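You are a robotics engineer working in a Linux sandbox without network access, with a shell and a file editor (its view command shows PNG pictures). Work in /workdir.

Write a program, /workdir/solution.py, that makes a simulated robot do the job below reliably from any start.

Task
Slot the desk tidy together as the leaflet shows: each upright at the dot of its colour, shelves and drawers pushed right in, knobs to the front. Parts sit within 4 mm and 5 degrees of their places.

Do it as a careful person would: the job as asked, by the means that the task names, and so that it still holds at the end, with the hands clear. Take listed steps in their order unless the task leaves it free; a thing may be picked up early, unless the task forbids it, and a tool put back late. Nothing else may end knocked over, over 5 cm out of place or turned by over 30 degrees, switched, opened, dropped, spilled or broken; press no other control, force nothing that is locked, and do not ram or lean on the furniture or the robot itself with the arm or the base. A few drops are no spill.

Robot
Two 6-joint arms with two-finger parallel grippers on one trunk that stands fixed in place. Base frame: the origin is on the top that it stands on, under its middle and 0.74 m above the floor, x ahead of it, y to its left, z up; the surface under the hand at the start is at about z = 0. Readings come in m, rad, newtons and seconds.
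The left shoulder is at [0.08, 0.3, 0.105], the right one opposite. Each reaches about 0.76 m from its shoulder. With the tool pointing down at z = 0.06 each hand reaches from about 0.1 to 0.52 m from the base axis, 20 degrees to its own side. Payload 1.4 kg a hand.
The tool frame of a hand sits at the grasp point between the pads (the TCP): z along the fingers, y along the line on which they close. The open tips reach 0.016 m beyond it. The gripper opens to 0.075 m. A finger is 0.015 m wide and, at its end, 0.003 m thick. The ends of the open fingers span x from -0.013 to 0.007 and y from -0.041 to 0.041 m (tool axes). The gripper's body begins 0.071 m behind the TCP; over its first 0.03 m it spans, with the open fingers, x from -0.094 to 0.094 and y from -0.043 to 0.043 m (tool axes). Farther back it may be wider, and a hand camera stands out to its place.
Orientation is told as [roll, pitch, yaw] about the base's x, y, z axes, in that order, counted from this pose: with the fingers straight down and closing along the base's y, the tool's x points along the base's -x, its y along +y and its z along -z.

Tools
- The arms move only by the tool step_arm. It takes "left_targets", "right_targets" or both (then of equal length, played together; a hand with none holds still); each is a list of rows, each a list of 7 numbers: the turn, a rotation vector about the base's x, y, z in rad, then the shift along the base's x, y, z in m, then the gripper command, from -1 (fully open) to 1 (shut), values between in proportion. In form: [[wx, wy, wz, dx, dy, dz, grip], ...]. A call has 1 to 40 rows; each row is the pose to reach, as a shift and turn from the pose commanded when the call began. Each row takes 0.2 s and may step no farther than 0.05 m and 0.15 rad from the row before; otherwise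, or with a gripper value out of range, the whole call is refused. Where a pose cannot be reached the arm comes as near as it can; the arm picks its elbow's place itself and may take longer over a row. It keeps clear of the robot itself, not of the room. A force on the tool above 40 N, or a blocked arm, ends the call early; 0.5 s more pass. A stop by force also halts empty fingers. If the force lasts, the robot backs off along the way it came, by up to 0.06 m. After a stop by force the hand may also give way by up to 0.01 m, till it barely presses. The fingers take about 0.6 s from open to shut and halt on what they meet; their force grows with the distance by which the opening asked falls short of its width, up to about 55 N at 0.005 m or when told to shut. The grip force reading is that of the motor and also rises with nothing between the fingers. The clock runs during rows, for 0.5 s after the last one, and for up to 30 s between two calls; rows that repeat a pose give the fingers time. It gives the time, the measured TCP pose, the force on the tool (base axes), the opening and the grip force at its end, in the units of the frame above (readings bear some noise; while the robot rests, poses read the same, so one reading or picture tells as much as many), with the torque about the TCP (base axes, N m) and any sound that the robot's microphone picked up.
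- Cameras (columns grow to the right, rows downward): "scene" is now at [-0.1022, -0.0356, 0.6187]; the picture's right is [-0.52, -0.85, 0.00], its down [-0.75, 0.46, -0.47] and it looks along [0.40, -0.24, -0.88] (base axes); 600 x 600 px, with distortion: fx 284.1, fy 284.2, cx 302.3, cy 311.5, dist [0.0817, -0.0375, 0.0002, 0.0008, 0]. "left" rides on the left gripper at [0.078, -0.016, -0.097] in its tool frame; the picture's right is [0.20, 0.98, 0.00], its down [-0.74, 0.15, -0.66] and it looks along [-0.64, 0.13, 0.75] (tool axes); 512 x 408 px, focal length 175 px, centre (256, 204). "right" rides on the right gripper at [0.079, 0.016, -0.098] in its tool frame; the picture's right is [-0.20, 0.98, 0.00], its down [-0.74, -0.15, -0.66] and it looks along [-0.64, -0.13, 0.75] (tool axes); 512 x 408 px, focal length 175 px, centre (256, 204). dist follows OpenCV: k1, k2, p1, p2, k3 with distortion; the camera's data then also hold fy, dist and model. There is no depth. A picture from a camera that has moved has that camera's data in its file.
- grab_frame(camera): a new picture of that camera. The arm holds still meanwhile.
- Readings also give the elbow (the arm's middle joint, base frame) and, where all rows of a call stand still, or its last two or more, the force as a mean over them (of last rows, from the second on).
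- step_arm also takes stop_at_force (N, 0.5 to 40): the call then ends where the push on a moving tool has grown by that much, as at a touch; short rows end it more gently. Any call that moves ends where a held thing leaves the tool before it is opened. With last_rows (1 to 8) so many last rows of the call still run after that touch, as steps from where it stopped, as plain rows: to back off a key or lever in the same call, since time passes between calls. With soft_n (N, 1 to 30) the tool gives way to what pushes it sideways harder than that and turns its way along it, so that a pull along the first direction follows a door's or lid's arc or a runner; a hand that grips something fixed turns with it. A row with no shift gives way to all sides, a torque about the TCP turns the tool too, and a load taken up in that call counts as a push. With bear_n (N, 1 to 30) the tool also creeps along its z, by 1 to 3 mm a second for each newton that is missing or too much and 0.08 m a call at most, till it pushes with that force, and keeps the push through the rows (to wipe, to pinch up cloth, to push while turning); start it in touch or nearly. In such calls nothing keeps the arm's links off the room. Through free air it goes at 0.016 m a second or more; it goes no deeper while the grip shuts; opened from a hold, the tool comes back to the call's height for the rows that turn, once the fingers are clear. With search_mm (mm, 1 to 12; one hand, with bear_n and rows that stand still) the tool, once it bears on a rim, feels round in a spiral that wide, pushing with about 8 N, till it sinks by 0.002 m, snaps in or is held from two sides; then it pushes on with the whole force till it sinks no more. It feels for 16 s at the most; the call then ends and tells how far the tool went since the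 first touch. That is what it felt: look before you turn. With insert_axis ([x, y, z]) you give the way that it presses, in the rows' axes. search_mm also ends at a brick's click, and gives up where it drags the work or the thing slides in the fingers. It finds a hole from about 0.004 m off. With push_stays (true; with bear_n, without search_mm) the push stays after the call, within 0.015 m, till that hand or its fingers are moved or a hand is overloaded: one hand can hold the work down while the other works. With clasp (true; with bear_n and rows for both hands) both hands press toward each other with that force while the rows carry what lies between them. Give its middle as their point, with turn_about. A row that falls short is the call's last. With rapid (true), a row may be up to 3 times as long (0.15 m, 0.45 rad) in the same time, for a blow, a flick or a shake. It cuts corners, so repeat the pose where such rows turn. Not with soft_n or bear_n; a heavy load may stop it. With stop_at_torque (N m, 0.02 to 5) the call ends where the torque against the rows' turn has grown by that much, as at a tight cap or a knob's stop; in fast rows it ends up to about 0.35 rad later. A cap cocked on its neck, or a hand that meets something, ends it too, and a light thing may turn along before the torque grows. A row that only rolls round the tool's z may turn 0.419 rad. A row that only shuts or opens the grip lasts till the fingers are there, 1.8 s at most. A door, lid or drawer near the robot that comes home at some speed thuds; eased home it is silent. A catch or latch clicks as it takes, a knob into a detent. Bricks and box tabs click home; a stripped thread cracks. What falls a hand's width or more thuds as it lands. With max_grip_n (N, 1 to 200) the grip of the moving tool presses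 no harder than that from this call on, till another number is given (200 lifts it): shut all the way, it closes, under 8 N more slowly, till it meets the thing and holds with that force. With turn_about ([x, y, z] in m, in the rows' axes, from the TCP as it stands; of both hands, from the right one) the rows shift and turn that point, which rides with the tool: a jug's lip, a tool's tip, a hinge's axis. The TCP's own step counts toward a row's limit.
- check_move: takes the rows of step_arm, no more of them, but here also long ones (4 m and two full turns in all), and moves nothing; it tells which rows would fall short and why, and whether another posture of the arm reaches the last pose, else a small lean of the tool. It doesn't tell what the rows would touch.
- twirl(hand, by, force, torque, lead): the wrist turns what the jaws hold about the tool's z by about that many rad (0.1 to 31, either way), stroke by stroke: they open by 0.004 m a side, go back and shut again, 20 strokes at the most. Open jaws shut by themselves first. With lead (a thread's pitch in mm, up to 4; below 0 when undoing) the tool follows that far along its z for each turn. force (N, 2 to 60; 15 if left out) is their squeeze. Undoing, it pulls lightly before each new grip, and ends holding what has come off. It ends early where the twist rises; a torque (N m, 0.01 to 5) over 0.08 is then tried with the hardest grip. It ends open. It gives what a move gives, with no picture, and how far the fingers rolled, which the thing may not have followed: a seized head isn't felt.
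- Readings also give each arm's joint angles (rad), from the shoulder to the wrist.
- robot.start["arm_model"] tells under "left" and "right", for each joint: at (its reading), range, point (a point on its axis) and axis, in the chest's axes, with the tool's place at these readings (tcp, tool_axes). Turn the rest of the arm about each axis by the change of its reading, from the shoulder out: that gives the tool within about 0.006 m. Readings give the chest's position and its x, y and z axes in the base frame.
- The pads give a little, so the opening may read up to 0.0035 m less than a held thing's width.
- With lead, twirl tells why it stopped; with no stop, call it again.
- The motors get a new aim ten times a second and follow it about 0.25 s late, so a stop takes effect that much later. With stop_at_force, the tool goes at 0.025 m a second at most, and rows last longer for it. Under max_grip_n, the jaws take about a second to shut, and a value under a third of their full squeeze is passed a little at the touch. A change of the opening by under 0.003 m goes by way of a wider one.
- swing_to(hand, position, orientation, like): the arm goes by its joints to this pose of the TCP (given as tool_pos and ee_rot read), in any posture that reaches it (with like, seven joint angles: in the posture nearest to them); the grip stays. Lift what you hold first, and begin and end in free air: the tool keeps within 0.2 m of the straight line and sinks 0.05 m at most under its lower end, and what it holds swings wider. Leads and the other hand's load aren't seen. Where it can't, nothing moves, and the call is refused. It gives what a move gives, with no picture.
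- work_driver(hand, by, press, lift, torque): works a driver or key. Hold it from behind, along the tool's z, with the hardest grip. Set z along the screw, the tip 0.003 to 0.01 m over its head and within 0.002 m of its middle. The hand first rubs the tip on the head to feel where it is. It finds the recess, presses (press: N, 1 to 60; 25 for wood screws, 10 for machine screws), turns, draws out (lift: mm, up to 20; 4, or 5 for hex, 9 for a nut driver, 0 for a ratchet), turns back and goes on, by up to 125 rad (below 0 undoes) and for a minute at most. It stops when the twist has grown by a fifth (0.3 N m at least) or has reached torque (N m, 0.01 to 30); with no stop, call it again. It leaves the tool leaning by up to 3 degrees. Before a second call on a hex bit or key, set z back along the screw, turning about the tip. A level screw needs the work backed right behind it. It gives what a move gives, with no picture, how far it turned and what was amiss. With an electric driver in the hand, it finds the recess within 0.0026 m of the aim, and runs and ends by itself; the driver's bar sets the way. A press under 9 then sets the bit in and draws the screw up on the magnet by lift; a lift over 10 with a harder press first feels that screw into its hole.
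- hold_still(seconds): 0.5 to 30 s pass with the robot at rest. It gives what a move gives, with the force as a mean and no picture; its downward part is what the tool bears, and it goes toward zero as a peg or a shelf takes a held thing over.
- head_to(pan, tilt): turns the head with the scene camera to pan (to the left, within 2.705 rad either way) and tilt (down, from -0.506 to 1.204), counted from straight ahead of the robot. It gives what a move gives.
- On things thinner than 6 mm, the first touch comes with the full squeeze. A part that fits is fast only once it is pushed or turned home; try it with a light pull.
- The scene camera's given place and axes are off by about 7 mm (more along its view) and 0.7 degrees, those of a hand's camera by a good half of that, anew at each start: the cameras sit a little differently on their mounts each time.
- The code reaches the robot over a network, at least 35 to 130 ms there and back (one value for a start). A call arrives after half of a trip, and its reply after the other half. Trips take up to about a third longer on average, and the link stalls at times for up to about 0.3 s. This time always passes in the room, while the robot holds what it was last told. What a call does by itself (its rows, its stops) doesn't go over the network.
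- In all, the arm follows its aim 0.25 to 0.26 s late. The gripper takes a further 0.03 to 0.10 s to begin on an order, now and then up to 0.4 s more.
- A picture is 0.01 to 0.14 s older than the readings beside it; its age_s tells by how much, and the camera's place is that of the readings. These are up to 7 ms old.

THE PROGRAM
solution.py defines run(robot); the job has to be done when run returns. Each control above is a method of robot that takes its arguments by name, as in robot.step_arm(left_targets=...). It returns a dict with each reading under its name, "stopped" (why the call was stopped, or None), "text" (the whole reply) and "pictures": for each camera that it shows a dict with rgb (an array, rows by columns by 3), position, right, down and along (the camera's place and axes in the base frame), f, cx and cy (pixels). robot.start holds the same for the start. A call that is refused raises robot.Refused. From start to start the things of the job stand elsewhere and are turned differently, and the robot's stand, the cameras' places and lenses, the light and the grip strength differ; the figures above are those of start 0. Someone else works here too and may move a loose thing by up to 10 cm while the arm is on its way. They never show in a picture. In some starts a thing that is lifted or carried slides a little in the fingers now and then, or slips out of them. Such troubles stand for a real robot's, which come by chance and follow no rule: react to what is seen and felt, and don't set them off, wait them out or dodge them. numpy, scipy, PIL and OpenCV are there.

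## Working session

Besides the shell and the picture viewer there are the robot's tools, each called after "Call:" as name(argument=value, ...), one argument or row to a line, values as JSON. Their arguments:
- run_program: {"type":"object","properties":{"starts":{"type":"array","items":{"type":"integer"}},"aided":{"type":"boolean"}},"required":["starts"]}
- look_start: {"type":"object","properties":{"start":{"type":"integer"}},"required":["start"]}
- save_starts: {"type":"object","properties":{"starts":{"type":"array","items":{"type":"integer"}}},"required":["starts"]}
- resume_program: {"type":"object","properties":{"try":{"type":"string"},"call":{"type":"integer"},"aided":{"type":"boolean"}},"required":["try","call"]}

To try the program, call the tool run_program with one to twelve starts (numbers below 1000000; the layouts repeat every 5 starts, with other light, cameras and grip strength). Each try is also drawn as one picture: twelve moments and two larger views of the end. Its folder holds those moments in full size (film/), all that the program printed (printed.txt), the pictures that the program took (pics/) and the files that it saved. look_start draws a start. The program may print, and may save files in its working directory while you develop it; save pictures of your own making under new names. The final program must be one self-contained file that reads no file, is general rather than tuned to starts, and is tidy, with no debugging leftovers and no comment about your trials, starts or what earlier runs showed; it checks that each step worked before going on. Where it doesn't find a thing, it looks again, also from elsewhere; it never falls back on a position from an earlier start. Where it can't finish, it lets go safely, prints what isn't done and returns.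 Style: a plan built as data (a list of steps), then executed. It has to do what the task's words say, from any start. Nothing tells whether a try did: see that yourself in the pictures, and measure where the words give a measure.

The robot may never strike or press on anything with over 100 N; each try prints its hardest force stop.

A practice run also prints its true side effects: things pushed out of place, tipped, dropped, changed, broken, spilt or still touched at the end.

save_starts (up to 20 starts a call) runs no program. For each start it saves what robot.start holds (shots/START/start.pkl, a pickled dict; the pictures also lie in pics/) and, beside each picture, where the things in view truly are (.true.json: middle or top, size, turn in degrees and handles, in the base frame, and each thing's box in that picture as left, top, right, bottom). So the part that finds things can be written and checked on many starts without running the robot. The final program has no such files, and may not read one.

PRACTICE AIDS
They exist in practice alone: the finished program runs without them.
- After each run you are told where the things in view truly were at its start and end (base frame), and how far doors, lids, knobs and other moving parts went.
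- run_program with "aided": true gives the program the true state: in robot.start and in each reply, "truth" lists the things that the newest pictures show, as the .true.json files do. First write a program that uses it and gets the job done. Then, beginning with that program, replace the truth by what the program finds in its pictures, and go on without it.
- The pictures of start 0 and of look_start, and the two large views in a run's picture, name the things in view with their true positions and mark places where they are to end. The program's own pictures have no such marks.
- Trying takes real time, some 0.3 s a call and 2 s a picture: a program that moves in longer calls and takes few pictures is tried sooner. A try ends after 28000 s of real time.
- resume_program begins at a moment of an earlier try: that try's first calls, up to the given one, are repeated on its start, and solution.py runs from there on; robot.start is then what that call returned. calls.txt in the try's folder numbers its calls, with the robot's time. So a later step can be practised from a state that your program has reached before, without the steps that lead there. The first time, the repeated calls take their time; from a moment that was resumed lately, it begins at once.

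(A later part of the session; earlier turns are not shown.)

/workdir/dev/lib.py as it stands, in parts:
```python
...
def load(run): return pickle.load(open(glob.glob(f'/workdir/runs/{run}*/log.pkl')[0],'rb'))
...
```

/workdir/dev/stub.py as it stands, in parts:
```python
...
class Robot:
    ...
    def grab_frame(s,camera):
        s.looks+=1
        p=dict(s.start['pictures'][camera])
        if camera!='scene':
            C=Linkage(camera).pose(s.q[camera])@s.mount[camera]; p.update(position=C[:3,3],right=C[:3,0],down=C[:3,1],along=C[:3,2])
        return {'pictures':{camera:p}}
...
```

View /workdir/v/a.png

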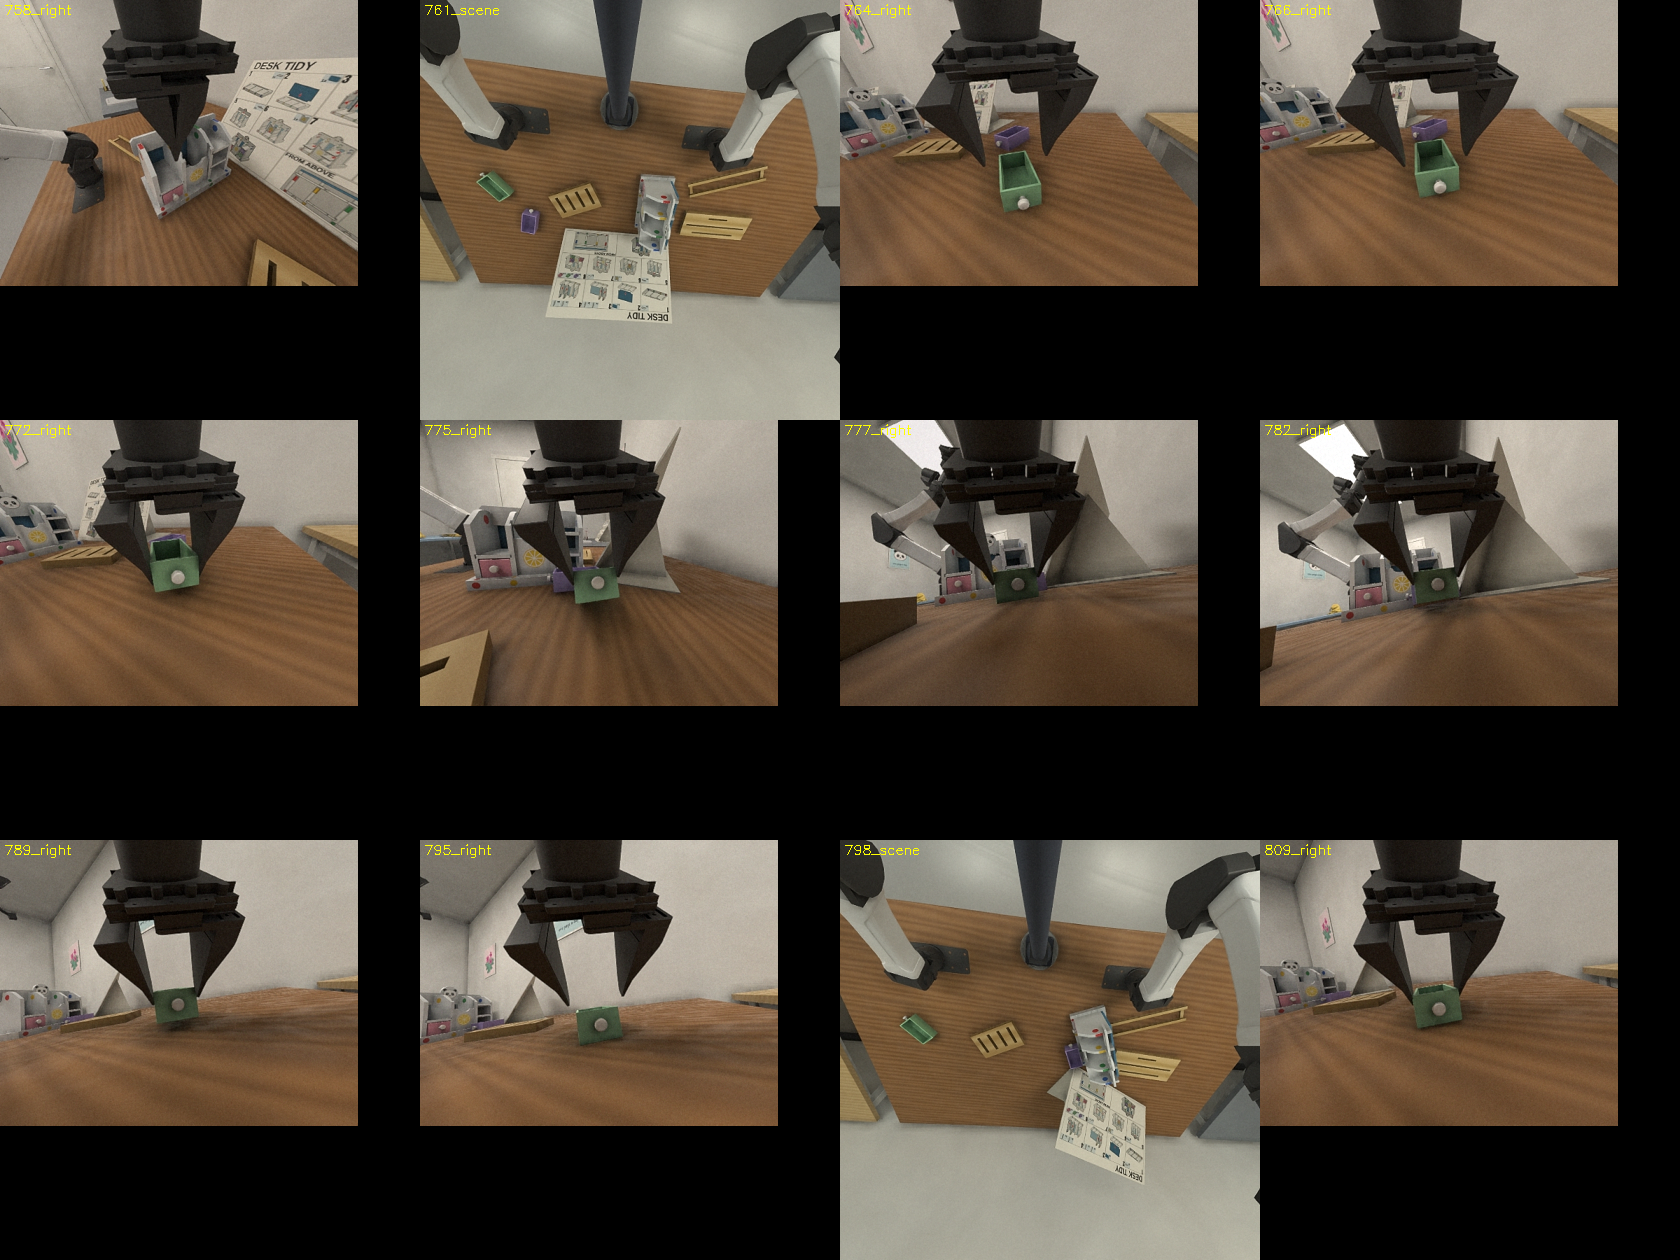

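```bash
cd /workdir && cat src/g_arm.py src/e_kin.py
```

```text
# ---------------------------------------------------------------- moving an arm

WIDEST, BLOCKED = 0.075, 0.01


class Trouble(Exception):
    """A step cannot go on as it was meant to."""


class Blocked(Trouble):
    """An arm has met something that does not give way."""


class Arm:
    """One arm, steered by its joints. told is the linkage as the robot takes it, link as the pictures teach it.

    aim is the command, less the arm's sag. way tells in which direction each joint last moved, and
    shunned lists postures that did not work.
    """

    def __init__(self, robot, hand):
        self.robot, self.hand = robot, hand
        self.told, self.link = Linkage(hand), Linkage(hand)
        self.take(robot.start)
        self.aim, self.way = self.joints, np.zeros(6)
        self.width, self.shunned = self.opening, np.empty((0, 6))
        self.given_mount = inverse(self.pose) @ View(robot.start["pictures"][hand]).read
        self.mount, self.calibrated = self.given_mount, False

    def take(self, reply):
        rotation = Rotation.from_euler("xyz", reply[self.hand + "_ee_rot"]).as_matrix() @ TOOL_DOWN
        self.joints = self.told.joints(frame(rotation, reply[self.hand + "_tool_pos"]))
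        self.opening = reply[self.hand + "_opening"]
        self.force = np.array(reply[self.hand + "_contact_force"])
        self.reply = reply

    @property
    def pose(self):
        return self.link.pose(self.joints)

    @property
    def camera(self):
        return self.pose @ self.mount

    @property
    def twists(self):
        return self.link.corrections(self.joints)

    @property
    def give(self):
        """Twists for how far the camera may be bent away from its pose in free air."""
        return np.c_[freedom(self.camera, 0.7, 0.1), self.link.twists(self.joints) * 0.2 * DEG]

    def correct(self, amounts):
        self.link.correct(amounts)

    def shun(self, joints):
        self.shunned = np.vstack([self.shunned, joints])

    def send(self, commands):
        """Plays rows of joint angles; tells whether they all ran."""
        commands = list(np.clip(commands, JOINT_RANGE[0] + 0.005, JOINT_RANGE[1] - 0.005))
        while commands:
            rows = [self.aim]
            while commands and len(rows) <= 40:
                step = pose_twist(inverse(self.told.pose(rows[-1])) @ self.told.pose(commands[0]))
                size = max(norm(step[:3]) / 0.042, norm(step[3:]) / 0.13)
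                rows.append(commands.pop(0) if size <= 1 else rows[-1] + (commands[0] - rows[-1]) / np.ceil(size))
            start, *poses = self.told.pose(np.array(rows))
            grip = np.clip(1 - 2 * self.width / WIDEST, -1, 1)
            targets = [[*turn_vector(pose @ inverse(start)), *(pose - start)[:3, 3], grip] for pose in poses]
            try:
                self.take(self.robot.step_arm(**{self.hand + "_targets": np.array(targets).tolist()}))
            except self.robot.Refused as refusal:
                raise Trouble(f"the {self.hand} arm refuses a move") from refusal
            self.aim = rows[-1]
            trace(self)
            if self.reply["stopped"] or "out of reach" in self.reply["text"]:
                self.shun(self.aim)
                self.aim, self.way = self.joints, np.zeros(6)
            if self.reply["stopped"]:
                return False
        return True

    def follow(self, path):
        """Goes along rows of joint angles, leading each joint by what its friction swallows."""
        commands, before = [], self.joints
        for joints in path:
            onward = (joints - before) * self.way > 0
            moving = onward | (np.abs(joints - before) > 1.2e-3)
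            self.way = np.where(moving, np.sign(joints - before), self.way)
            before = np.where(moving, joints, before)
            commands.append(joints + self.way * self.link.friction(joints))
        return self.send(commands + commands[-1:])

    def move(self, path):
        """Follows a path through free air, and learns the sag from where the joints come to rest."""
        if not self.follow(path):
            raise Blocked(f"the {self.hand} arm was stopped on its way")
        self.aim = np.where(self.way != 0, self.joints + self.way * self.link.friction(self.joints), self.aim)

    def solve(self, poses):
        joints = self.link.joints(np.array(poses))
        if leeway(joints).min() < -0.08:
            raise Trouble(f"the {self.hand} arm cannot reach there")
        return joints

    def straight(self, pose, step=0.008):
        """Joint angles along the straight line to a pose."""
        start = self.pose
        twist = pose_twist(inverse(start) @ pose)
        count = 1 + int(max(norm(twist[:3]), 0.2 * norm(twist[3:])) / step)
        return self.solve([between(start, pose, (k + 1) / count) for k in range(count)])

    def glide(self, pose, step=0.008):
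        self.move(self.straight(pose, step))

    def settle(self, pose, point=(0, 0, 0), tolerance=0.9 * MM):
        """In free air: goes straight to a pose, and again until a point of the tool is there; gives the miss."""
        for try_number in range(4):
            self.glide(pose)
            miss = max(norm(apply(self.pose, point) - apply(pose, point)), 0.12 * turn_between(pose, self.pose))
            debug("  settle", (self.link.joints(pose) - self.joints) * 1000, self.way, round(miss / MM, 2))
            if miss < tolerance or (try_number and miss > BLOCKED):
                break
        return miss

    def press(self, poses, point, forces):
        """In touch: goes on from the first of some poses, the soft joints wound up to push at a point of the tool."""
        path, commands = self.solve(poses), []
        for before, joints, force in zip(path, path[1:], forces[1:]):
            giving = np.linalg.solve(self.link.twists(joints), np.r_[force * 0.3 * MM, 0, 0, 0])
            lead = np.clip((joints - before + giving) / 6e-4, -1, 1) * self.link.friction(joints)
            commands.append(joints + lead + force @ self.link.levers(joints, point) / STIFFNESS)
        self.way = np.zeros(6)
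        if not self.send(commands + commands[-1:]):
            raise Blocked(f"the {self.hand} arm was stopped")

    def relax(self):
        self.way = np.zeros(6)
        self.send([self.joints] * 2)

    def set_fingers(self, width):
        if width != self.width:
            self.width = width
            self.send([self.aim] * 3)

    def find_fingers(self, view):
        """Learns from a picture of the open fingers where the camera truly sits."""
        view.pose = self.given_mount
        fingers = [(Wires(finger_lines(self.hand, self.opening)), np.eye(4))]
        fit = Fit(view, fingers, freedom(view.pose, (3, 3, 5), 0.3), reach=30)
        debug("fingers", self.hand, round(fit.quality, 2), tw(inverse(view.pose) @ inverse(fit.motion) @ view.pose))
        if fit.quality > 0.6:
            self.mount, self.calibrated = inverse(fit.motion) @ self.given_mount, True

    def look(self):
        view = View(self.robot.grab_frame(camera=self.hand)["pictures"][self.hand])
        self.joints = self.told.joints(view.read @ inverse(self.given_mount))
        if not self.calibrated and self.opening > 0.06:
            self.find_fingers(view)
        view.pose = self.camera
        view.blind = view.covered(apply(self.pose, gripper_lumps(self.opening)), 1)
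        return view

    def hulls(self):
        pose, places = self.link.unfold(self.joints)
        links = [rod(first, last, LINK_RADIUS) for first, last in zip(places, places[1:])]
        hand = [*gripper_hulls(round(self.opening / MM)), rod(self.mount[:3, 3], CAMERA_STALK, CAMERA_RADIUS)]
        return [(hull, np.eye(4)) for hull in links] + [(hull, pose) for hull in hand] + [self.link.column]

    def covers(self, view, rim):
        """The pixels of another camera's picture that this arm may hide."""
        return view.covered([apply(pose, hull.corners) for hull, pose in self.hulls()], rim)


class Head:
    """The scene camera, with what the pictures teach about how it sits."""

    def __init__(self, robot, arms):
        self.robot, self.arms = robot, arms
        self.read, self.fix = np.eye(4), np.eye(4)

    @property
    def camera(self):
        return self.read @ self.fix

    @property
    def twists(self):
        return freedom(self.camera, 1, 1)

    @property
    def give(self):
        return freedom(self.camera, 0.7, 0.1)

    def correct(self, amounts):
        self.fix = self.fix @ twist_pose(amounts * np.repeat((MM, DEG), 3))

    def look(self):
        view = View(self.robot.grab_frame(camera="scene")["pictures"]["scene"])
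        self.read = view.read
        view.pose = self.camera
        view.blind = np.any([arm.covers(view, 4) for arm in self.arms], axis=0)
        return view


# ---------------------------------------------------------------- the arm's geometry

JOINT_RANGE = np.array([[-2.583, -1.536, 0.035, -1.536, 0.035, -2.06], [3.019, 2.06, 3.054, 1.536, 3.107, 2.06]])
JOINT_LEVER = np.array([0.4, 0.45, 0.4, 0.28, 0.22, 0.12])
TOOL_DOWN = np.diag([-1.0, 1.0, -1.0])
UPPER_ARM, FOREARM, WRIST_DROP, FULL_STRETCH = 0.264, np.array([0.245, 0.0, 0.06]), 0.074, 0.512
TOOL_FROM_WRIST = np.array([0.044, 0.0, 0.1662])
HAND_WEIGHT_AT = np.array([-0.056, 0.0, -0.107, 1.0])
FRICTION = np.array([3.5, 8.1, 8.4, 11.1, 9.7, 9.5]) * 1e-3
FRICTION_PER_LEVER = np.array([0, 23.5, 23.5, 42, 42, 42]) * 1e-3
STIFFNESS = np.array([80, 80, 80, 10, 10, 10.0])
HOME = np.array([0.02, 0.43, 1.33, 1.39, 1.57, 0.02])
COLUMN = Hull(np.r_[grid((-90, 55), (-55, 55), (-105, 35)), grid([85], (-25, 25), (-105, -5))] * MM)


def about(axis, angles):
    """Rotation matrices about one of the three axes."""
    first, second = (axis + 1) % 3, (axis + 2) % 3
    matrix = np.zeros(np.shape(angles) + (3, 3))
    matrix[..., axis, axis] = 1
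    matrix[..., first, first] = matrix[..., second, second] = np.cos(angles)
    matrix[..., second, first] = np.sin(angles)
    matrix[..., first, second] = -np.sin(angles)
    return matrix


class Linkage:
    """Six joint readings to a tool pose and back, for one or many at a time.

    The joints truly stand off their readings by offsets. The tool's place is read about right in the HOME
    posture all the same, so the foot shifts to make up for them there.
    """

    def __init__(self, hand):
        self.side = 1 if hand == "left" else -1
        self.foot, self.offsets = np.array([0.06, 0.3 * self.side, 0.105]), np.zeros(6)

    @property
    def column(self):
        return COLUMN, shift(*self.foot)

    def correct(self, amounts):
        """Adds to the offsets (six amounts, degrees) and to the tool's misplacement at HOME (three, mm)."""
        before = self.pose(HOME)
        self.offsets = self.offsets + amounts[:6] * DEG
        self.foot = self.foot + (before - self.pose(HOME))[:3, 3] + amounts[6:] * MM

    def corrections(self, joints):
        """How the hand moves for each amount of a correction (columns)."""
        twists, at_home = self.twists(joints), self.twists(HOME)
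        twists[:3] -= at_home[:3] + cross(at_home[3:].T, self.pose(HOME)[:3, 3]).T
        return np.c_[twists * DEG, np.eye(6, 3) * MM]

    def unfold(self, joints):
        """The tool's pose, and the places of the shoulder, the elbow and the two wrist joints."""
        q = np.moveaxis(joints + self.offsets, -1, 0)
        swung = about(2, -self.side * q[0])
        wrist = swung @ about(1, q[1] + q[2] + q[3] - np.pi)
        places = [self.foot + 0.02 * swung[..., 0]]
        places.append(places[-1] + UPPER_ARM * (swung @ about(1, q[1]))[..., 2])
        places.append(places[-1] + swung @ about(1, q[1] + q[2] - np.pi / 2) @ FOREARM)
        places.append(places[-1] - WRIST_DROP * wrist[..., 2])
        pose = np.zeros(q.shape[1:] + (4, 4))
        pose[..., :3, :3] = wrist @ about(0, self.side * (q[4] - np.pi / 2)) @ about(2, self.side * q[5]) @ TOOL_DOWN
        pose[..., :3, 3] = places[-1] + pose[..., :3, :3] @ TOOL_FROM_WRIST
        pose[..., 3, 3] = 1
        return pose, np.stack(places, axis=-2)

    def pose(self, joints):
        return self.unfold(joints)[0]

    def twists(self, joints):
        """How the hand moves for a small turn of each joint (columns)."""
        change = (self.pose(joints + 1e-6 * np.eye(6)) @ inverse(self.pose(joints)) - np.eye(4)) / 1e-6
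        return change[:, [0, 1, 2, 2, 0, 1], [3, 3, 3, 1, 2, 0]].T

    def levers(self, joints, point):
        """How a point of the tool moves for a small turn of each joint (columns)."""
        twists = self.twists(joints)
        return twists[:3] + cross(twists[3:].T, apply(self.pose(joints), point)).T

    def friction(self, joints):
        """By how much each joint's command has to lead it: the more, the more of the arm's weight it bears."""
        poses, places = self.unfold(joints + 1e-6 * np.eye(7, 6))
        heights = poses[:, 2] @ HAND_WEIGHT_AT + 1.1 * places[:, 1, 2]
        return FRICTION + FRICTION_PER_LEVER * np.abs(heights[:6] - heights[6]) / 1e-6

    def joints(self, pose):
        """The joint readings at a pose; not-a-number where the arm is too short."""
        wrist = pose[..., :3, 3] - pose[..., :3, :3] @ TOOL_FROM_WRIST - self.foot
        swing = np.arctan2(wrist[..., 1], wrist[..., 0])
        local = about(2, -swing) @ pose[..., :3, :3] @ TOOL_DOWN
        pitch = np.arctan2(local[..., 0, 2], local[..., 2, 2])
        out = norm(wrist[..., :2]) - 0.02 + WRIST_DROP * np.sin(pitch)
        up = wrist[..., 2] + WRIST_DROP * np.cos(pitch)
        span, lower = np.hypot(out, up), norm(FOREARM)
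        with np.errstate(invalid="ignore"):
            raised = np.arccos((UPPER_ARM ** 2 + span ** 2 - lower ** 2) / (2 * UPPER_ARM * span))
            bent = np.arccos((span ** 2 - UPPER_ARM ** 2 - lower ** 2) / (2 * UPPER_ARM * lower))
        shoulder, elbow = np.arctan2(out, up) - raised, bent + np.arctan2(FOREARM[2], FOREARM[0])
        return np.stack([-self.side * swing, shoulder, elbow, pitch + np.pi - shoulder - elbow,
                         np.pi / 2 - self.side * np.arcsin(np.clip(local[..., 1, 2], -1, 1)),
                         self.side * np.arctan2(local[..., 1, 0], local[..., 1, 1])], axis=-1) - self.offsets

    def eased(self, pose, room=0.06):
        """The pose, leaned more or less outward about its tool point, as little as gives the joints some room."""
        outward = (pose[:3, 3] - self.foot) * (1, 1, 0)
        axes = about(2, np.array([0, 40, -40]) * DEG) @ cross(outward, Z) / norm(outward)
        poses = np.array([frame(turn(axis * lean * DEG) @ pose[:3, :3], pose[:3, 3])
                          for lean in range(21) for axis in axes])
        return poses[np.argmax(np.minimum(leeway(self.joints(poses)), room))]


def leeway(joints):
    """How far the nearest joint is from the end of its travel or the arm from full stretch, in rad."""
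    room = np.minimum(joints - JOINT_RANGE[0], JOINT_RANGE[1] - joints)
    room[..., 2] = np.minimum(room[..., 2], joints[..., 2] - 0.5)
    return np.nan_to_num(room.min(-1), nan=-1.0)
```

```bash
cd /workdir && cat src/f_room.py; cat runs/032_start146/pics/772_right.json; echo; cat runs/032_start146/pics/775_right.json; echo; ls runs/032_start146/film; ls runs/032_start146/pics | sed -n '/^77[0-9]/p'
```

```text
# ---------------------------------------------------------------- the things on the table, and ways round them

class Ground:
    """The carrier of a part that lies as it fell."""

    pose = np.eye(4)


class Thing:
    """Something that stands on the table, sits in another thing, is held by an arm or lies on the Ground.

    seat is its pose in its carrier, or as the last picture showed it; place is the best guess from all
    pictures of where it stands on the table.
    """

    def __init__(self, name, shape):
        self.name, self.shape = name, shape
        self.carrier, self.seat, self.place = None, None, None

    def put(self, carrier, seat):
        self.carrier, self.seat = carrier, seat
        self.place = flattened(seat) if carrier is None else None

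    def correct(self, amounts):
        if self.place is not None:
            self.put(None, screw(self.twists @ amounts) @ self.place)

    @property
    def twists(self):
        return freedom(self.place, (1, 1, 0), (0, 0, 1))

    @property
    def pose(self):
        return self.seat if self.carrier is None else self.carrier.pose @ self.seat

    @property
    def root(self):
        return self.carrier.root if isinstance(self.carrier, Thing) else self

    @property
    def middle(self):
        return apply(self.pose, self.shape.middle)

    @property
    def corners(self):
        return apply(self.pose, self.shape.hull.corners)

    @property
    def body(self):
        return self.shape, self.pose

    @property
    def obstacle(self):
        return self.shape.hull, self.pose


def rod(first, last, radius):
    """A hull round a straight stretch."""
    ball = np.r_[np.eye(3), -np.eye(3), grid(*[(-0.6, 0.6)] * 3)] * radius
    return Hull(np.r_[first + ball, last + ball])


LINK_RADIUS, CAMERA_RADIUS, FAR = 0.045, 0.022, 0.04
CAMERA_STALK = np.array([-0.02, 0, -0.13])
TRUNK = [rod(0 * Z, 0.04 * Z, 0.06), rod(0.04 * Z, np.array([-0.12, 0, 0.6]), 0.04)]
WALL = Hull(grid((0.72, 0.9), (-1.5, 1.5), (0, 1.5)))
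UNSEEN = Hull(grid((0.15, 0.55), (-1, 1), (0, 0.15)))
LEAFLET_PROFILE = ((0.505, 0), (0.6, 0.27), (0.8, 0.27), (0.8, 0))


def leaflet_zone(right, left):
    """The room that the leaflet would take along a stretch of the table's back."""
    return Hull(np.array([(x, y, z) for x, z in LEAFLET_PROFILE for y in (right, left)]))


def leaflet_zones(view):
    """The zones at the table's back where a picture does not show bare wood."""
    ys = np.arange(-1, 1, 0.02)
    wood = view.likeness_at(grid(np.arange(0.55, 0.68, 0.02), ys, [0.0]), view.blind)[:, PAINT_INDEX["table"]]
    covered = np.sort(wood.reshape(-1, len(ys)), axis=0)[-2] < 0.5
    ends = np.flatnonzero(np.diff(np.r_[0, covered, 0])).reshape(-1, 2)
    return [leaflet_zone(ys[first] - 0.05, ys[last - 1] + 0.05) for first, last in ends]


@cache
def gripper_hulls(opening_mm):
    return [Hull(lump) for lump in gripper_lumps(opening_mm * MM)]


@cache
def gripper_skin(opening_mm):
    """Points all over the fingers and the gripper's body, in the tool's frame."""
    return np.concatenate([hull.dots((7 if hull.bounds[0, 2] > -0.07 else 16) * MM)
                           for hull in gripper_hulls(opening_mm)])


def gaps_to(obstacles, points, radius=0):
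    """For each of some (hull, pose) pairs: the least distance to each row of points with their radii."""
    gaps, radius = np.full((len(obstacles), len(points)), FAR), np.broadcast_to(radius, points.shape[1])
    by_axis = np.ascontiguousarray(np.moveaxis(points, -1, 0), np.float32)
    reach = (radius + FAR).astype(np.float32)
    for least, (hull, pose) in zip(gaps, obstacles):
        corners, inside = apply(pose, hull.corners).astype(np.float32), True
        for values, low, high in zip(by_axis, corners.min(0), corners.max(0)):
            inside = inside & (values > low - reach) & (values < high + reach)
        row, point = np.nonzero(inside)
        if len(row):
            np.minimum.at(least, row, hull.distance(apply(inverse(pose), points[row, point])) - radius[point])
    return gaps


class Sweep:
    """How near an arm, with its fingers at some opening and its load, comes to the table and some obstacles."""

    def __init__(self, arm, obstacles, opening, load=()):
        self.link, self.obstacles = arm.link, obstacles
        skin = [gripper_skin(round(opening / MM))] + [apply(seat, shape.hull.dots(12 * MM)) for shape, seat in load]
        self.skin = np.concatenate(skin + [np.linspace(arm.mount[:3, 3], CAMERA_STALK, 4)])
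        self.radius = np.r_[np.zeros(len(self.skin) - 4), [CAMERA_RADIUS] * 4, [LINK_RADIUS] * 13]

    def gaps(self, joints):
        """The distances to each obstacle, the arm's own column and the table (rows), for rows of joint angles."""
        pose, places = self.link.unfold(joints)
        steps = np.linspace(0, 1, 6)[:, None]
        points = np.concatenate([apply_each(pose, self.skin),
                                 places[:, :1] + steps[1:] * (places[:, 1:2] - places[:, :1]),
                                 places[:, 1:2] + steps * (places[:, 2:3] - places[:, 1:2]),
                                 places[:, 3:], (places[:, 2:3] + places[:, 3:]) / 2], axis=1)
        own = gaps_to([self.link.column], points[:, :len(self.skin)], self.radius[:len(self.skin)])
        table = (points[..., 2] - self.radius).min(1) + 2 * MM
        return np.vstack([gaps_to(self.obstacles, points, self.radius), own, table])

    def exits(self, joints):
        """Joint angles on straight lines out from a pose: up, and along the gap between the fingers."""
        pose = self.link.pose(joints)
        along = cross(pose[:3, 1], Z)
        poses = [shift(*far * (ahead * along + up * Z)) @ pose @ spin(y=far * lean)
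                 for ahead, up in ((0, 1), (1, 0.1), (-1, 0.1), (0.7, 0.7), (-0.7, 0.7))
                 for far in (0.04, 0.1) for lean in (-3, 0, 3)]
        joints = self.link.joints(np.array(poses))
        return joints[leeway(joints) > 0]


class Route:
    """A search for a way through joint space that keeps a margin, or less from what is near at its ends."""

    def __init__(self, sweep, first, last, margin):
        self.sweep, self.ends, self.margin = sweep, np.array([first, last]), margin
        gaps = sweep.gaps(self.ends)
        self.end_margins = np.minimum(gaps - 3 * MM, gaps / 2)[:, None]
        self.random = np.random.default_rng(0)

    def is_free(self, joints):
        margins = self.end_margins + 0.08 * norm((joints[:, None] - self.ends) * JOINT_LEVER)
        return np.all(self.sweep.gaps(joints) >= np.minimum(margins.min(-1), self.margin), axis=0)

    def joins(self, first, last):
        line = np.linspace(first, last, 2 + int(np.abs(last - first) @ JOINT_LEVER / 0.02))
        return (len(line) <= 8 or self.is_free(line[2::5]).all()) and self.is_free(line).all()

    def grow(self, tree):
        """Adds free branches to a tree, which is a list of ways from its root."""
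        tips, count = np.array([way[-1] for way in tree]), 24
        chosen = self.random.integers(len(tree))
        line = self.ends[0] + self.random.uniform(0, 1, (count, 1)) * (self.ends[1] - self.ends[0])
        aims = np.r_[line + self.random.normal((0, -0.3, -0.2, -0.2, 0, 0), (0.4, 0.4, 0.4, 0.6, 0.3, 0.4), (count, 6)),
                     self.sweep.exits(tips[chosen])[::1 if len(tree) == 1 else 2]]
        parents = norm((aims[:, None] - tips) * JOINT_LEVER).argmin(1)
        parents[count:] = chosen
        steps = np.clip(aims, JOINT_RANGE[0] + 0.04, JOINT_RANGE[1] - 0.04) - tips[parents]
        steps *= np.minimum(1, 0.2 / (np.abs(steps) @ JOINT_LEVER + 1e-9))[:, None]
        lines = tips[parents, None] + np.linspace(0.1, 1, 10)[:, None] * steps[:, None]
        reached = self.is_free(lines.reshape(-1, 6)).reshape(-1, 10).cumprod(1).sum(1)
        grown = [tree[parent] + [line[free - 1]] for parent, line, free in zip(parents, lines, reached) if free > 2]
        tree += grown
        return grown

    def shortened(self, way):
        for _ in range(3):
            points = [*np.linspace(way[:-1], way[1:], 3, endpoint=False, axis=1).reshape(-1, 6), way[-1]]
            way, here = [points[0]], 0
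            while here < len(points) - 1:
                farther = range(len(points) - 1, here + 1, -1)
                here = next((k for k in farther if self.joins(points[here], points[k])), here + 1)
                way.append(points[here])
            way = way[::-1]
        return way[::-1]

    def corners(self, rounds):
        """The corners of a free way, or None."""
        if self.joins(*self.ends):
            return self.ends
        trees = [[[end]] for end in self.ends]
        for side in islice(cycle((0, 1)), rounds):
            grown, others = self.grow(trees[side]), trees[1 - side]
            tips = np.array([way[-1] for way in others])
            for near in [grown[index] for index in self.random.permutation(len(grown))[:8]]:
                far = others[np.argmin(norm((tips - near[-1]) * JOINT_LEVER) + self.random.uniform(0, 0.15, len(tips)))]
                if self.joins(near[-1], far[-1]):
                    return self.shortened((near + far[::-1])[::1 - 2 * side])
        debug("route failed", self.margin, self.end_margins.min(0), [len(tree) for tree in trees], *self.ends)
        return None


{"position": [0.1317, -0.4691, 0.1019], "right": [-0.3336, 0.9424, 0.022], "down": [0.3508, 0.1026, 0.9308], "along": [0.875, 0.3183, -0.3648], "f": 174.9, "cx": 256.0, "cy": 204.0, "age_s": 0.026}
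{"position": [0.3829, -0.1181, 0.1068], "right": [-0.9776, 0.2088, -0.0268], "down": [0.0071, 0.1599, 0.9871], "along": [0.2104, 0.9648, -0.1578], "f": 174.9, "cx": 256.0, "cy": 204.0, "age_s": 0.022}
00_0s.png
01_59s.png
02_137s.png
03_215s.png
04_328s.png
05_484s.png
06_726s.png
07_903s.png
08_1098s.png
09_1311s.png
10_1544s.png
11_1572s.png
772_right.json
772_right.png
775_right.json
775_right.png
777_right.json
777_right.png
```

```bash
cd /workdir && cp solution.py /tmp/solution_032.py && cat > solution.py <<'EOF'
def run(robot):
    print(robot.start["text"])
    for camera in ("scene", "right"):
        reply = robot.grab_frame(camera=camera)
        for thing in reply.get("truth", []):
            print(camera, thing)
EOF
```

```text
(no output)
```

Call:
resume_program(
  try="032_start146",
  call=722,
  aided=true,
)

```text
start 146: the program ran to its end; ended at 1428 s after 2 calls; force stops 0; side effects: dt drawer green is still touched; dt drawer green does not stay where it was left; picture: runs/033_start146/film.png
truly, at the start (base frame, m): desk tidy base middle [0.297, 0.102, 0.01], turned -74.0 degrees; red-dot upright middle [0.307, -0.114, 0.077], turned -65.0 degrees; yellow-dot upright middle [0.34, -0.183, 0.077], turned -65.0 degrees; green-dot upright middle [0.292, -0.08, 0.077], turned -65.0 degrees; blue-dot upright middle [0.323, -0.149, 0.077], turned -65.0 degrees; back board middle [0.419, 0.401, 0.065], turned -91.0 degrees; panda rail middle [0.383, 0.402, 0.039], turned -91.0 degrees; lemon panel middle [0.347, 0.402, 0.042], turned -91.0 degrees; small shelf board middle [0.163, 0.462, 0.017], turned -69.0 degrees; small shelf board middle [0.194, 0.38, 0.017], turned -69.0 degrees; small shelf board middle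 [0.225, 0.297, 0.017], turned -69.0 degrees; pink mini drawer middle [0.205, -0.274, 0.018], turned -92.0 degrees; green mini drawer middle [0.276, -0.393, 0.018], turned -54.0 degrees; purple mini drawer middle [0.416, -0.303, 0.018], turned -103.0 degrees; long board holder middle [0.383, 0.402, 0.01], turned -91.0 degrees; short board holder middle [0.318, -0.13, 0.01], turned -65.0 degrees
truly, at the end (base frame, m): desk tidy base middle [0.298, 0.165, 0.01], turned 8.0 degrees; red-dot upright middle [0.203, 0.148, 0.077], turned 8.0 degrees; yellow-dot upright middle [0.262, 0.157, 0.077], turned 9.0 degrees; green-dot upright middle [0.335, 0.168, 0.077], turned 8.0 degrees; blue-dot upright middle [0.394, 0.176, 0.077], turned 8.0 degrees; back board middle [0.292, 0.21, 0.065], turned 8.0 degrees; panda rail middle [0.294, 0.19, 0.154], turned 8.0 degrees; lemon panel middle [0.304, 0.126, 0.057], turned 8.0 degrees; small shelf board middle [0.233, 0.153, 0.061], turned 8.0 degrees; small shelf board middle [0.364, 0.172, 0.106], turned 8.0 degrees; small shelf board middle [0.364, 0.172, 0.061], turned 8.0 degrees; pink mini drawer middle [0.234, 0.146, 0.038], turned 9.0 degrees; green mini drawer middle [0.418, 0.021, 0.038], turned 5.0 degrees; purple mini drawer middle [0.388, 0.095, 0.02], turned -82.0 degrees; short board holder middle [0.312, -0.125, 0.01], turned -62.0 degrees; desk tidy leaflet middle [0.593, 0.284, 0.133], turned -116.0 degrees
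re': [0.383, 0.402, 0.01], 'size': [0.25, 0.11, 0.02], 'yaw': -91.0, 'tilt': 0, 'foot_top_z': [0.0, 0.02]}
right {'name': 'desk tidy base', 'centre': [0.298, 0.165, 0.01], 'size': [0.222, 0.116, 0.02], 'yaw': 8.0, 'tilt': 0, 'foot_top_z': [0.0, 0.02]}
right {'name': 'red-dot upright', 'centre': [0.203, 0.148, 0.077], 'size': [0.009, 0.09, 0.143], 'yaw': 8.0, 'tilt': 0, 'foot_top_z': [0.006, 0.148]}
right {'name': 'yellow-dot upright', 'centre': [0.262, 0.157, 0.077], 'size': [0.009, 0.09, 0.143], 'yaw': 9.0, 'tilt': 0, 'foot_top_z': [0.006, 0.148]}
right {'name': 'green-dot upright', 'centre': [0.335, 0.168, 0.077], 'size': [0.009, 0.09, 0.143], 'yaw': 8.0, 'tilt': 0, 'foot_top_z': [0.006, 0.148]}
right {'name': 'blue-dot upright', 'centre': [0.394, 0.176, 0.077], 'size': [0.009, 0.09, 0.143], 'yaw': 8.0, 'tilt': 0, 'foot_top_z': [0.006, 0.148]}
right {'name': 'back board', 'centre': [0.292, 0.21, 0.065], 'size': [0.202, 0.006, 0.118], 'yaw': 8.0, 'tilt': 0, 'foot_top_z': [0.006, 0.124]}
right {'name': 'panda rail', 'centre': [0.294, 0.19, 0.154], 'size': [0.222, 0.006, 0.067], 'yaw': 8.0, 'tilt': 0, 'foot_top_z': [0.12, 0.187]}
right {'name': 'lemon panel', 'centre': [0.304, 0.126, 0.057], 'size': [0.07, 0.006, 0.074], 'yaw': 8.0, 'tilt': 0, 'foot_top_z': [0.02, 0.094]}
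right {'name': 'small shelf board', 'centre': [0.233, 0.153, 0.061], 'size': [0.057, 0.09, 0.006], 'yaw': 8.0, 'tilt': 0, 'foot_top_z': [0.058, 0.064]}
right {'name': 'small shelf board', 'centre': [0.364, 0.172, 0.106], 'size': [0.057, 0.09, 0.006], 'yaw': 8.0, 'tilt': 0, 'foot_top_z': [0.103, 0.109]}
right {'name': 'small shelf board', 'centre': [0.364, 0.172, 0.061], 'size': [0.057, 0.09, 0.006], 'yaw': 8.0, 'tilt': 0, 'foot_top_z': [0.058, 0.064]}
right {'name': 'pink mini drawer', 'centre': [0.234, 0.146, 0.038], 'size': [0.049, 0.1, 0.035], 'yaw': 9.0, 'tilt': 0, 'foot_top_z': [0.02, 0.055]}
right {'name': 'green mini drawer', 'centre': [0.418, 0.021, 0.038], 'size': [0.049, 0.1, 0.035], 'yaw': 5.0, 'tilt': 26, 'foot_top_z': [0.0, 0.077]}
right {'name': 'purple mini drawer', 'centre': [0.388, 0.095, 0.02], 'size': [0.049, 0.1, 0.035], 'yaw': -82.0, 'tilt': 7, 'foot_top_z': [0.0, 0.041]}
right {'name': 'short board holder', 'centre': [0.312, -0.125, 0.01], 'size': [0.16, 0.1, 0.02], 'yaw': -62.0, 'tilt': 0, 'foot_top_z': [0.0, 0.02]}
right {'name': 'desk tidy leaflet', 'centre': [0.593, 0.284, 0.133], 'size': [0.42, 0.193, 0.265], 'yaw': -116.0, 'tilt': 0, 'foot_top_z': [0.0, 0.265]}
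```

```bash
cd /workdir && cp /tmp/solution_032.py solution.py; head -c 2500 runs/033_start146/printed.txt; python3 - <<'EOF'
import json,glob
for k in (752,755,758,764,766,772,775,777,782,789,795,809):
    for f in glob.glob(f'/workdir/runs/032_start146/pics/{k}_*.json'):
        d=json.load(open(f)); print(k,d['position'],d['along'],d['right'])
EOF
```

```text
t: 1427.8
left_tool_pos: [0.2071, 0.343, 0.637]
left_ee_rot: [3.126, -0.523, -2.835]
left_contact_force: [0.2, 0.7, 0.0]
left_torque: [-0.01, 0.02, -0.08]
left_opening: 0.0667
left_grip_force: 0.0
left_joint angles: [-0.279, -0.881, 0.0, 1.909, -0.503, 1.567, -0.023]
left_elbow: [-0.1171, 0.249, 0.2731]
right_tool_pos: [0.4088, 0.003, 0.0847]
right_ee_rot: [-0.202, -0.679, 1.647]
right_contact_force: [0.2, -8.3, 7.6]
right_torque: [0.34, 0.18, -0.02]
right_opening: 0.0483
right_grip_force: 52.5
right_joint angles: [0.628, 0.344, 0.0, 1.676, 0.546, 1.14, -0.819]
right_elbow: [0.1481, -0.2358, 0.3541]
right joints allow a turn about the tool's z of: [2.967, -1.222]
chest position: [-0.0, -0.0001, 0.1049]
chest axes: [[1.0, 0.0, 0.0001], [0.0, 1.0, 0.0], [-0.0001, 0.0, 1.0]]
head pan, tilt: [0.108, 1.0]
scene {'name': 'desk tidy base', 'centre': [0.298, 0.165, 0.01], 'size': [0.222, 0.116, 0.02], 'yaw': 8.0, 'tilt': 0, 'foot_top_z': [0.0, 0.02]}
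scene {'name': 'red-dot upright', 'centre': [0.203, 0.148, 0.077], 'size': [0.009, 0.09, 0.143], 'yaw': 8.0, 'tilt': 0, 'foot_top_z': [0.006, 0.148]}
scene {'name': 'yellow-dot upright', 'centre': [0.262, 0.157, 0.077], 'size': [0.009, 0.09, 0.143], 'yaw': 9.0, 'tilt': 0, 'foot_top_z': [0.006, 0.148]}
scene {'name': 'green-dot upright', 'centre': [0.335, 0.168, 0.077], 'size': [0.009, 0.09, 0.143], 'yaw': 8.0, 'tilt': 0, 'foot_top_z': [0.006, 0.148]}
scene {'name': 'blue-dot upright', 'centre': [0.394, 0.176, 0.077], 'size': [0.009, 0.09, 0.143], 'yaw': 8.0, 'tilt': 0, 'foot_top_z': [0.006, 0.148]}
scene {'name': 'back board', 'centre': [0.292, 0.21, 0.065], 'size': [0.202, 0.006, 0.118], 'yaw': 8.0, 'tilt': 0, 'foot_top_z': [0.006, 0.124]}
scene {'name': 'panda rail', 'centre': [0.294, 0.19, 0.154], 'size': [0.222, 0.006, 0.067], 'yaw': 8.0, 'tilt': 0, 'foot_top_z': [0.12, 0.187]}
scene {'name': 'lemon panel', 'centre': [0.304, 0.126, 0.057], 'size': [0.07, 0.006, 0.074], 'yaw': 8.0, 'tilt': 0, 'foot_top_z': [0.02, 0.094]}
scene {'name': 'small shelf board', 'centre': [0.233, 0.153, 0.061], 'size': [0.057, 0.09, 0.006], 'yaw': 8.0, 'tilt': 0, 'foot_top_z': [0.058, 0.064]}
scene {'name': 'small shelf board', 'centre': [0.364, 0.172, 0.106], 'size': [0.057, 0.09, 0.006], 'yaw': 8.0, 'tilt': 0, 'foot_top_z': [0.103, 0.109]}
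scene {'name': 'pink mini drawer', 'centre': [0.234, 0.146, 0.038], 'size': [0.049, 0.1, 0.035], 'yaw': 9.0, 'tilt': 0, 'foot_top_z': [0.02, 0.055]}
scene {'name': 'green mini drawer', 'centre': [0.4758 [0.1536, -0.0211, 0.2737] [0.4755, 0.74, -0.4757] [-0.8051, 0.584, 0.1038]
764 [0.1341, -0.4673, 0.1426] [0.8613, 0.3326, -0.3841] [-0.3464, 0.9374, 0.035]
766 [0.1328, -0.469, 0.117] [0.8686, 0.3253, -0.3737] [-0.3392, 0.9402, 0.0303]
772 [0.1317, -0.4691, 0.1019] [0.875, 0.3183, -0.3648] [-0.3336, 0.9424, 0.022]
775 [0.3829, -0.1181, 0.1068] [0.2104, 0.9648, -0.1578] [-0.9776, 0.2088, -0.0268]
777 [0.3927, -0.0954, 0.0193] [-0.1157, 0.969, 0.2183] [-0.9778, -0.1497, 0.1463]
782 [0.4023, -0.0725, 0.0285] [-0.0988, 0.9586, 0.2671] [-0.9741, -0.148, 0.171]
789 [0.0986, -0.4885, 0.0381] [0.8965, 0.4358, 0.0803] [-0.4431, 0.8824, 0.1583]
795 [0.1104, -0.4874, 0.0444] [0.903, 0.4085, 0.1337] [-0.4245, 0.8962, 0.1284]
809 [0.1312, -0.4861, 0.0595] [0.8893, 0.4494, -0.0844] [-0.4404, 0.8915, 0.1063]
```

```bash
cd /workdir && cat dev/stub.py | head -120; cat dev/j1.py
```

```text
"""kinematic stand-in: python3 stub.py START"""
import sys,pickle,time,os
import types
mod=types.ModuleType('sol'); sys.modules['sol']=mod; g=mod.__dict__; g['STUB']=1
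exec(compile(open(os.environ.get('SOL','/workdir/solution.py')).read(),'/workdir/solution.py','exec'),g); globals().update({k:v for k,v in g.items() if not k.startswith('__')})
BAND=np.array([6,15,15,14,12,12])*1e-3
class Robot:
    class Refused(Exception): pass
    def __init__(s,n):
        s.start=pickle.load(open(f'/workdir/shots/{n}/start.pkl','rb')); s.r=dict(s.start); s.t=0
        s.pose={h:frame(Rotation.from_euler('xyz',s.r[h+'_ee_rot']).as_matrix()@TOOL_DOWN,s.r[h+'_tool_pos']) for h in HANDS}
        s.q={h:Linkage(h).joints(s.pose[h]) for h in HANDS}
        s.mount={h:inverse(s.pose[h])@View(s.start['pictures'][h]).read for h in HANDS}
        s.thick={h:0 for h in HANDS}; s.looks=0; s.w={}; s.calls=0
    def step_arm(s,**k):
        s.calls+=1
        for h in HANDS:
            if h+'_targets' not in k: continue
            rows=np.array(k[h+'_targets']); assert len(rows)<=40 and np.isfinite(rows).all()
            P=s.pose[h]; prev=P
            for r in rows:
                Q=frame(turn(r[:3])@P[:3,:3],P[:3,3]+r[3:6]); d=pose_twist(inverse(prev)@Q); prev=Q
                assert norm(d[:3])<=.05 and norm(d[3:])<=.15,d
                c=Linkage(h).joints(Q); assert np.isfinite(c).all(); BAND=Linkage(h).friction(c)*1.05; s.q[h]=np.clip(s.q[h],c-BAND,c+BAND)
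            s.pose[h]=Q; Q=Linkage(h).pose(s.q[h]); s.t+=.2*len(rows)+.6
            w=(1-r[6])/2*.075
            if w==0 and s.w.setdefault(h,.075)>0:
                s.thick[h]=0; Q0=Q; Q=B[0].arms[HANDS.index(h)].link.pose(s.q[h])
                for t in B[0].known():
                    y=np.arange(-s.w[h]/2,s.w[h]/2,.0002); ins=t.shape.contains(apply(inverse(t.pose)@Q,np.c_[0*y,y,0*y+(.0125 if t.name=='base' else .009)]))
                    if 'upright' in t.name and s.w[h]<.06: ins=t.shape.hull.distance(apply(inverse(t.pose)@Q,np.c_[0*y,y,0*y+.009]))<0
                    if 'shelf' in t.name and t.name!='shelf rest': ins=np.any([t.shape.contains(apply(inverse(t.pose)@Q,np.c_[0*y,y,0*y+z])) for z in (.006,.009,.013)],0)
                    if not ins.any() and t.name!='base': ins=np.any([t.shape.contains(apply(inverse(t.pose)@Q,np.c_[0*y+x,y,0*y+z])) for z in (.011,.013,.0155) for x in (-.004,0,.004)],0)
                    if ins.any() and t.name not in ('long holder','short holder','shelf rest'): s.thick[h]=max(s.thick[h],np.ptp(y[ins])-.0005)
            if g.get('LOST',[0])[0]: s.thick[h]=0
            Q=Linkage(h).pose(s.q[h]); s.w[h]=w; s.r.update({h+'_tool_pos':Q[:3,3].tolist(),h+'_ee_rot':Rotation.from_matrix(Q[:3,:3]@TOOL_DOWN).as_euler('xyz').tolist(),h+'_opening':w if w else s.thick[h],'t':s.t})
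        return dict(s.r)
    def grab_frame(s,camera):
        s.looks+=1
        p=dict(s.start['pictures'][camera])
        if camera!='scene':
            C=Linkage(camera).pose(s.q[camera])@s.mount[camera]; p.update(position=C[:3,3],right=C[:3,0],down=C[:3,1],along=C[:3,2])
        return {'pictures':{camera:p}}
    def __getattr__(s,k): return lambda **kw: dict(s.r)
class FakeFit(Fit):
    def __init__(s,view,bodies,twists,others=(),reach=10,traced=None):
        s.amounts=np.zeros(twists.shape[1]); s.motion=np.eye(4); s.quality=.9; s.count=300; s.doubt=twists@twists.T*1e-2
g['Fit']=FakeFit; g['mark_votes']=lambda *a: 0
N=int(sys.argv[1]); B=[]
rng=np.random.default_rng(int(sys.argv[2]) if len(sys.argv)>2 else 0); DY=float(sys.argv[3]) if len(sys.argv)>3 else 0
def random_layout(dy):
    L={k:np.array(v,float) for k,v in LAYOUTS.items()}; kit=g['_kit'](); out={}
    for v in L.values(): v[0,1]+=.4
    cols=[Linkage(h).column for h in HANDS]+[(h,np.eye(4)) for h in TRUNK]
    def free(k,P,m):
        pts=apply(P,kit[k].shape.hull.dots(.01))[None]
        return gaps_to(cols+[(kit[j].shape.hull,p) for j,p in out.items() if j!=k],pts).min()>m and pts[0,:,0].max()<.53
    for k,v in L.items():
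        lo,hi=v[:,:2].min(0)-.012,v[:,:2].max(0)+.012
        for _ in range(999):
            x,y=rng.uniform(lo,hi); P=on_table(x,y+dy,rng.uniform(-122,-55)*DEG)
            if free(k,P,.015): break
        out[k]=P
    if rng.random()<.5:
        k=rng.choice(['base','pink drawer','mint drawer','purple drawer'])
        for _ in range(99):
            a=rng.uniform(0,6.28); d=rng.uniform(.04,.1); P=shift(d*np.cos(a),d*np.sin(a))@out[k]
            if free(k,P,.005): out[k]=P; print('moved',k); break
    print('layout',dy,{k:tw(p)[[0,1,5]].round().tolist() for k,p in out.items()}); return out
RANDOM=random_layout(DY) if 'RND' in os.environ else None
def locate(self,view,root,area,tilt):
    if RANDOM and not B:
        for a in self.arms: a.link.correct(np.r_[rng.normal(size=6)*(.5,.5,.6,2.3,1.5,2.7),0,0,0])
    B[:]=[self]
    if RANDOM: return RANDOM[root.name],.9
    x,y,w=LAYOUTS[root.name][N%5]; e=rng.normal(size=3)*(len(sys.argv)>2)
    return on_table(x+e[0]*.006,y+DY+e[1]*.006,(w+e[2]*6)*DEG)@shift(y=0.006*('drawer' in root.name)),0.9
Bench.locate=locate
def sort_uprights(b,v):
    for c,x in (('green',-57),('red',-19),('blue',19),('yellow',57)): b.things[c+' upright'].seat=at(x)
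    return True
def enter(t):
    t.hold.arm.settle(t.tool(t.values(u=0,v=0,skew=0,tilt=0,w=0))); t.hold.arm.settle(t.tool(t.values(u=0,v=0,skew=0,tilt=0,w=t.hold.depth))); return True
Tuck.enter=enter
g['depth_in_picture']=lambda b,v,st:(.9,st.kind.depth if st.kind is PANEL else st.depth_of(b.fitted[st].seat))
g['likely_bearing']=lambda v,G,t:np.zeros(t.shape[1]); g['leaflet_zones']=lambda v:[leaflet_zone(-1,1)]; g['sort_uprights']=sort_uprights; g['keep']=lambda *a:None; g['save_log']=lambda:None
def fake_lie(views,body,others,lumps,area,steadiness):
    b=B[0]; part=[t for t in b.things.values() if t.shape is body[0]][0]; c=part.middle
    flats={'upright':[Y*1.57,-Y*1.57,0*X],'rail':[X*1.57,-X*1.57],'panel':[X*1.57,-X*1.57],'board':[0*X],'drawer':[Y*1.57,-X*1.57,Y*3.14,0*X]}.get(part.name.split()[-1],[0*X]); flat=flats[rng.integers(len(flats))]
    for _ in range(3000):
        P=spin(z=rng.uniform(0,6.28) if flat.any() else heading(body[1]))@spin(*flat)@shift(*-part.shape.middle); P=shift(*c[:2]+rng.normal(size=2)*.08,-apply(P,part.shape.hull.corners)[:,2].min())@P
        if gaps_round(b,P[None],part.shape.hull.dots(.01),[part])[0]>0.02 and apply(P,part.shape.middle)[0]>.16: break
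    return .9,P
g['likely_lie']=fake_lie
_refit=Bench.refit; Bench.refit=lambda s,v,p,sp,q: q!=0.6 and _refit(s,v,p,sp,q)
if 'STOP' in os.environ:
    del g['PLAN'][2:]; g['attempt']=lambda b,s:s.action(b,s)
t=time.time(); r=Robot(N); g['run'](r); print('cpu',time.time()-t,'sim',r.t,'looks',r.looks,'calls',r.calls)
STUB=1
exec(open('/workdir/dev/lib.py').read())
_d=debug; debug=lambda *a: None
run,n=sys.argv[1],int(sys.argv[2])
b=Bench(FakeRobot); restore(b,pickle.load(open(glob.glob(f'/workdir/runs/{run}*/state{n}.pkl')[0],'rb')))
b.zones=[leaflet_zone(-0.65,-0.13)]
for a in b.arms: a.joints=PARKED.copy()
step=PLAN[n]; k=step.kind; print(step.title, tw(b.base.pose), [a.link.offsets/DEG for a in b.arms],[len(a.shunned) for a in b.arms])
print('fit',fittings(b,step,b.base.pose[None])[...,0], held_depths(b,step))
part=b.loose(step.parts)[0]
print('take',takings(b,part,k,[*k.grips,*k.spare_grips]))
names=[t.name for t in b.known()]
for a in b.arms:
  for g,grip in enumerate(k.grips):
    hold=Hold(a,part,k,grip,held_depths(b,step)[g])
    poses=b.base.pose@fitting_poses(step,hold.depth)[:,:2]
    r=hand_room(a,poses@grip.pose); P=poses[r.min(1).argmax()]
    if r.min(1).max()>-0.1:
        obs=b.obstacles([part,*b.arms]); G=Sweep(a,obs,grip.opening*MM).gaps(a.link.joints(P@grip.pose)).min(1)
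        lab=['fix']*(len(obs)-len(b.known())+1)+[t.name for t in b.known() if t is not part]+['column','table']
        print(a.hand,g,r.min(1).round(2),[(lab[i],round(G[i]*1000)) for i in np.argsort(G)[:3]], a.link.joints(P@grip.pose)[0])
```

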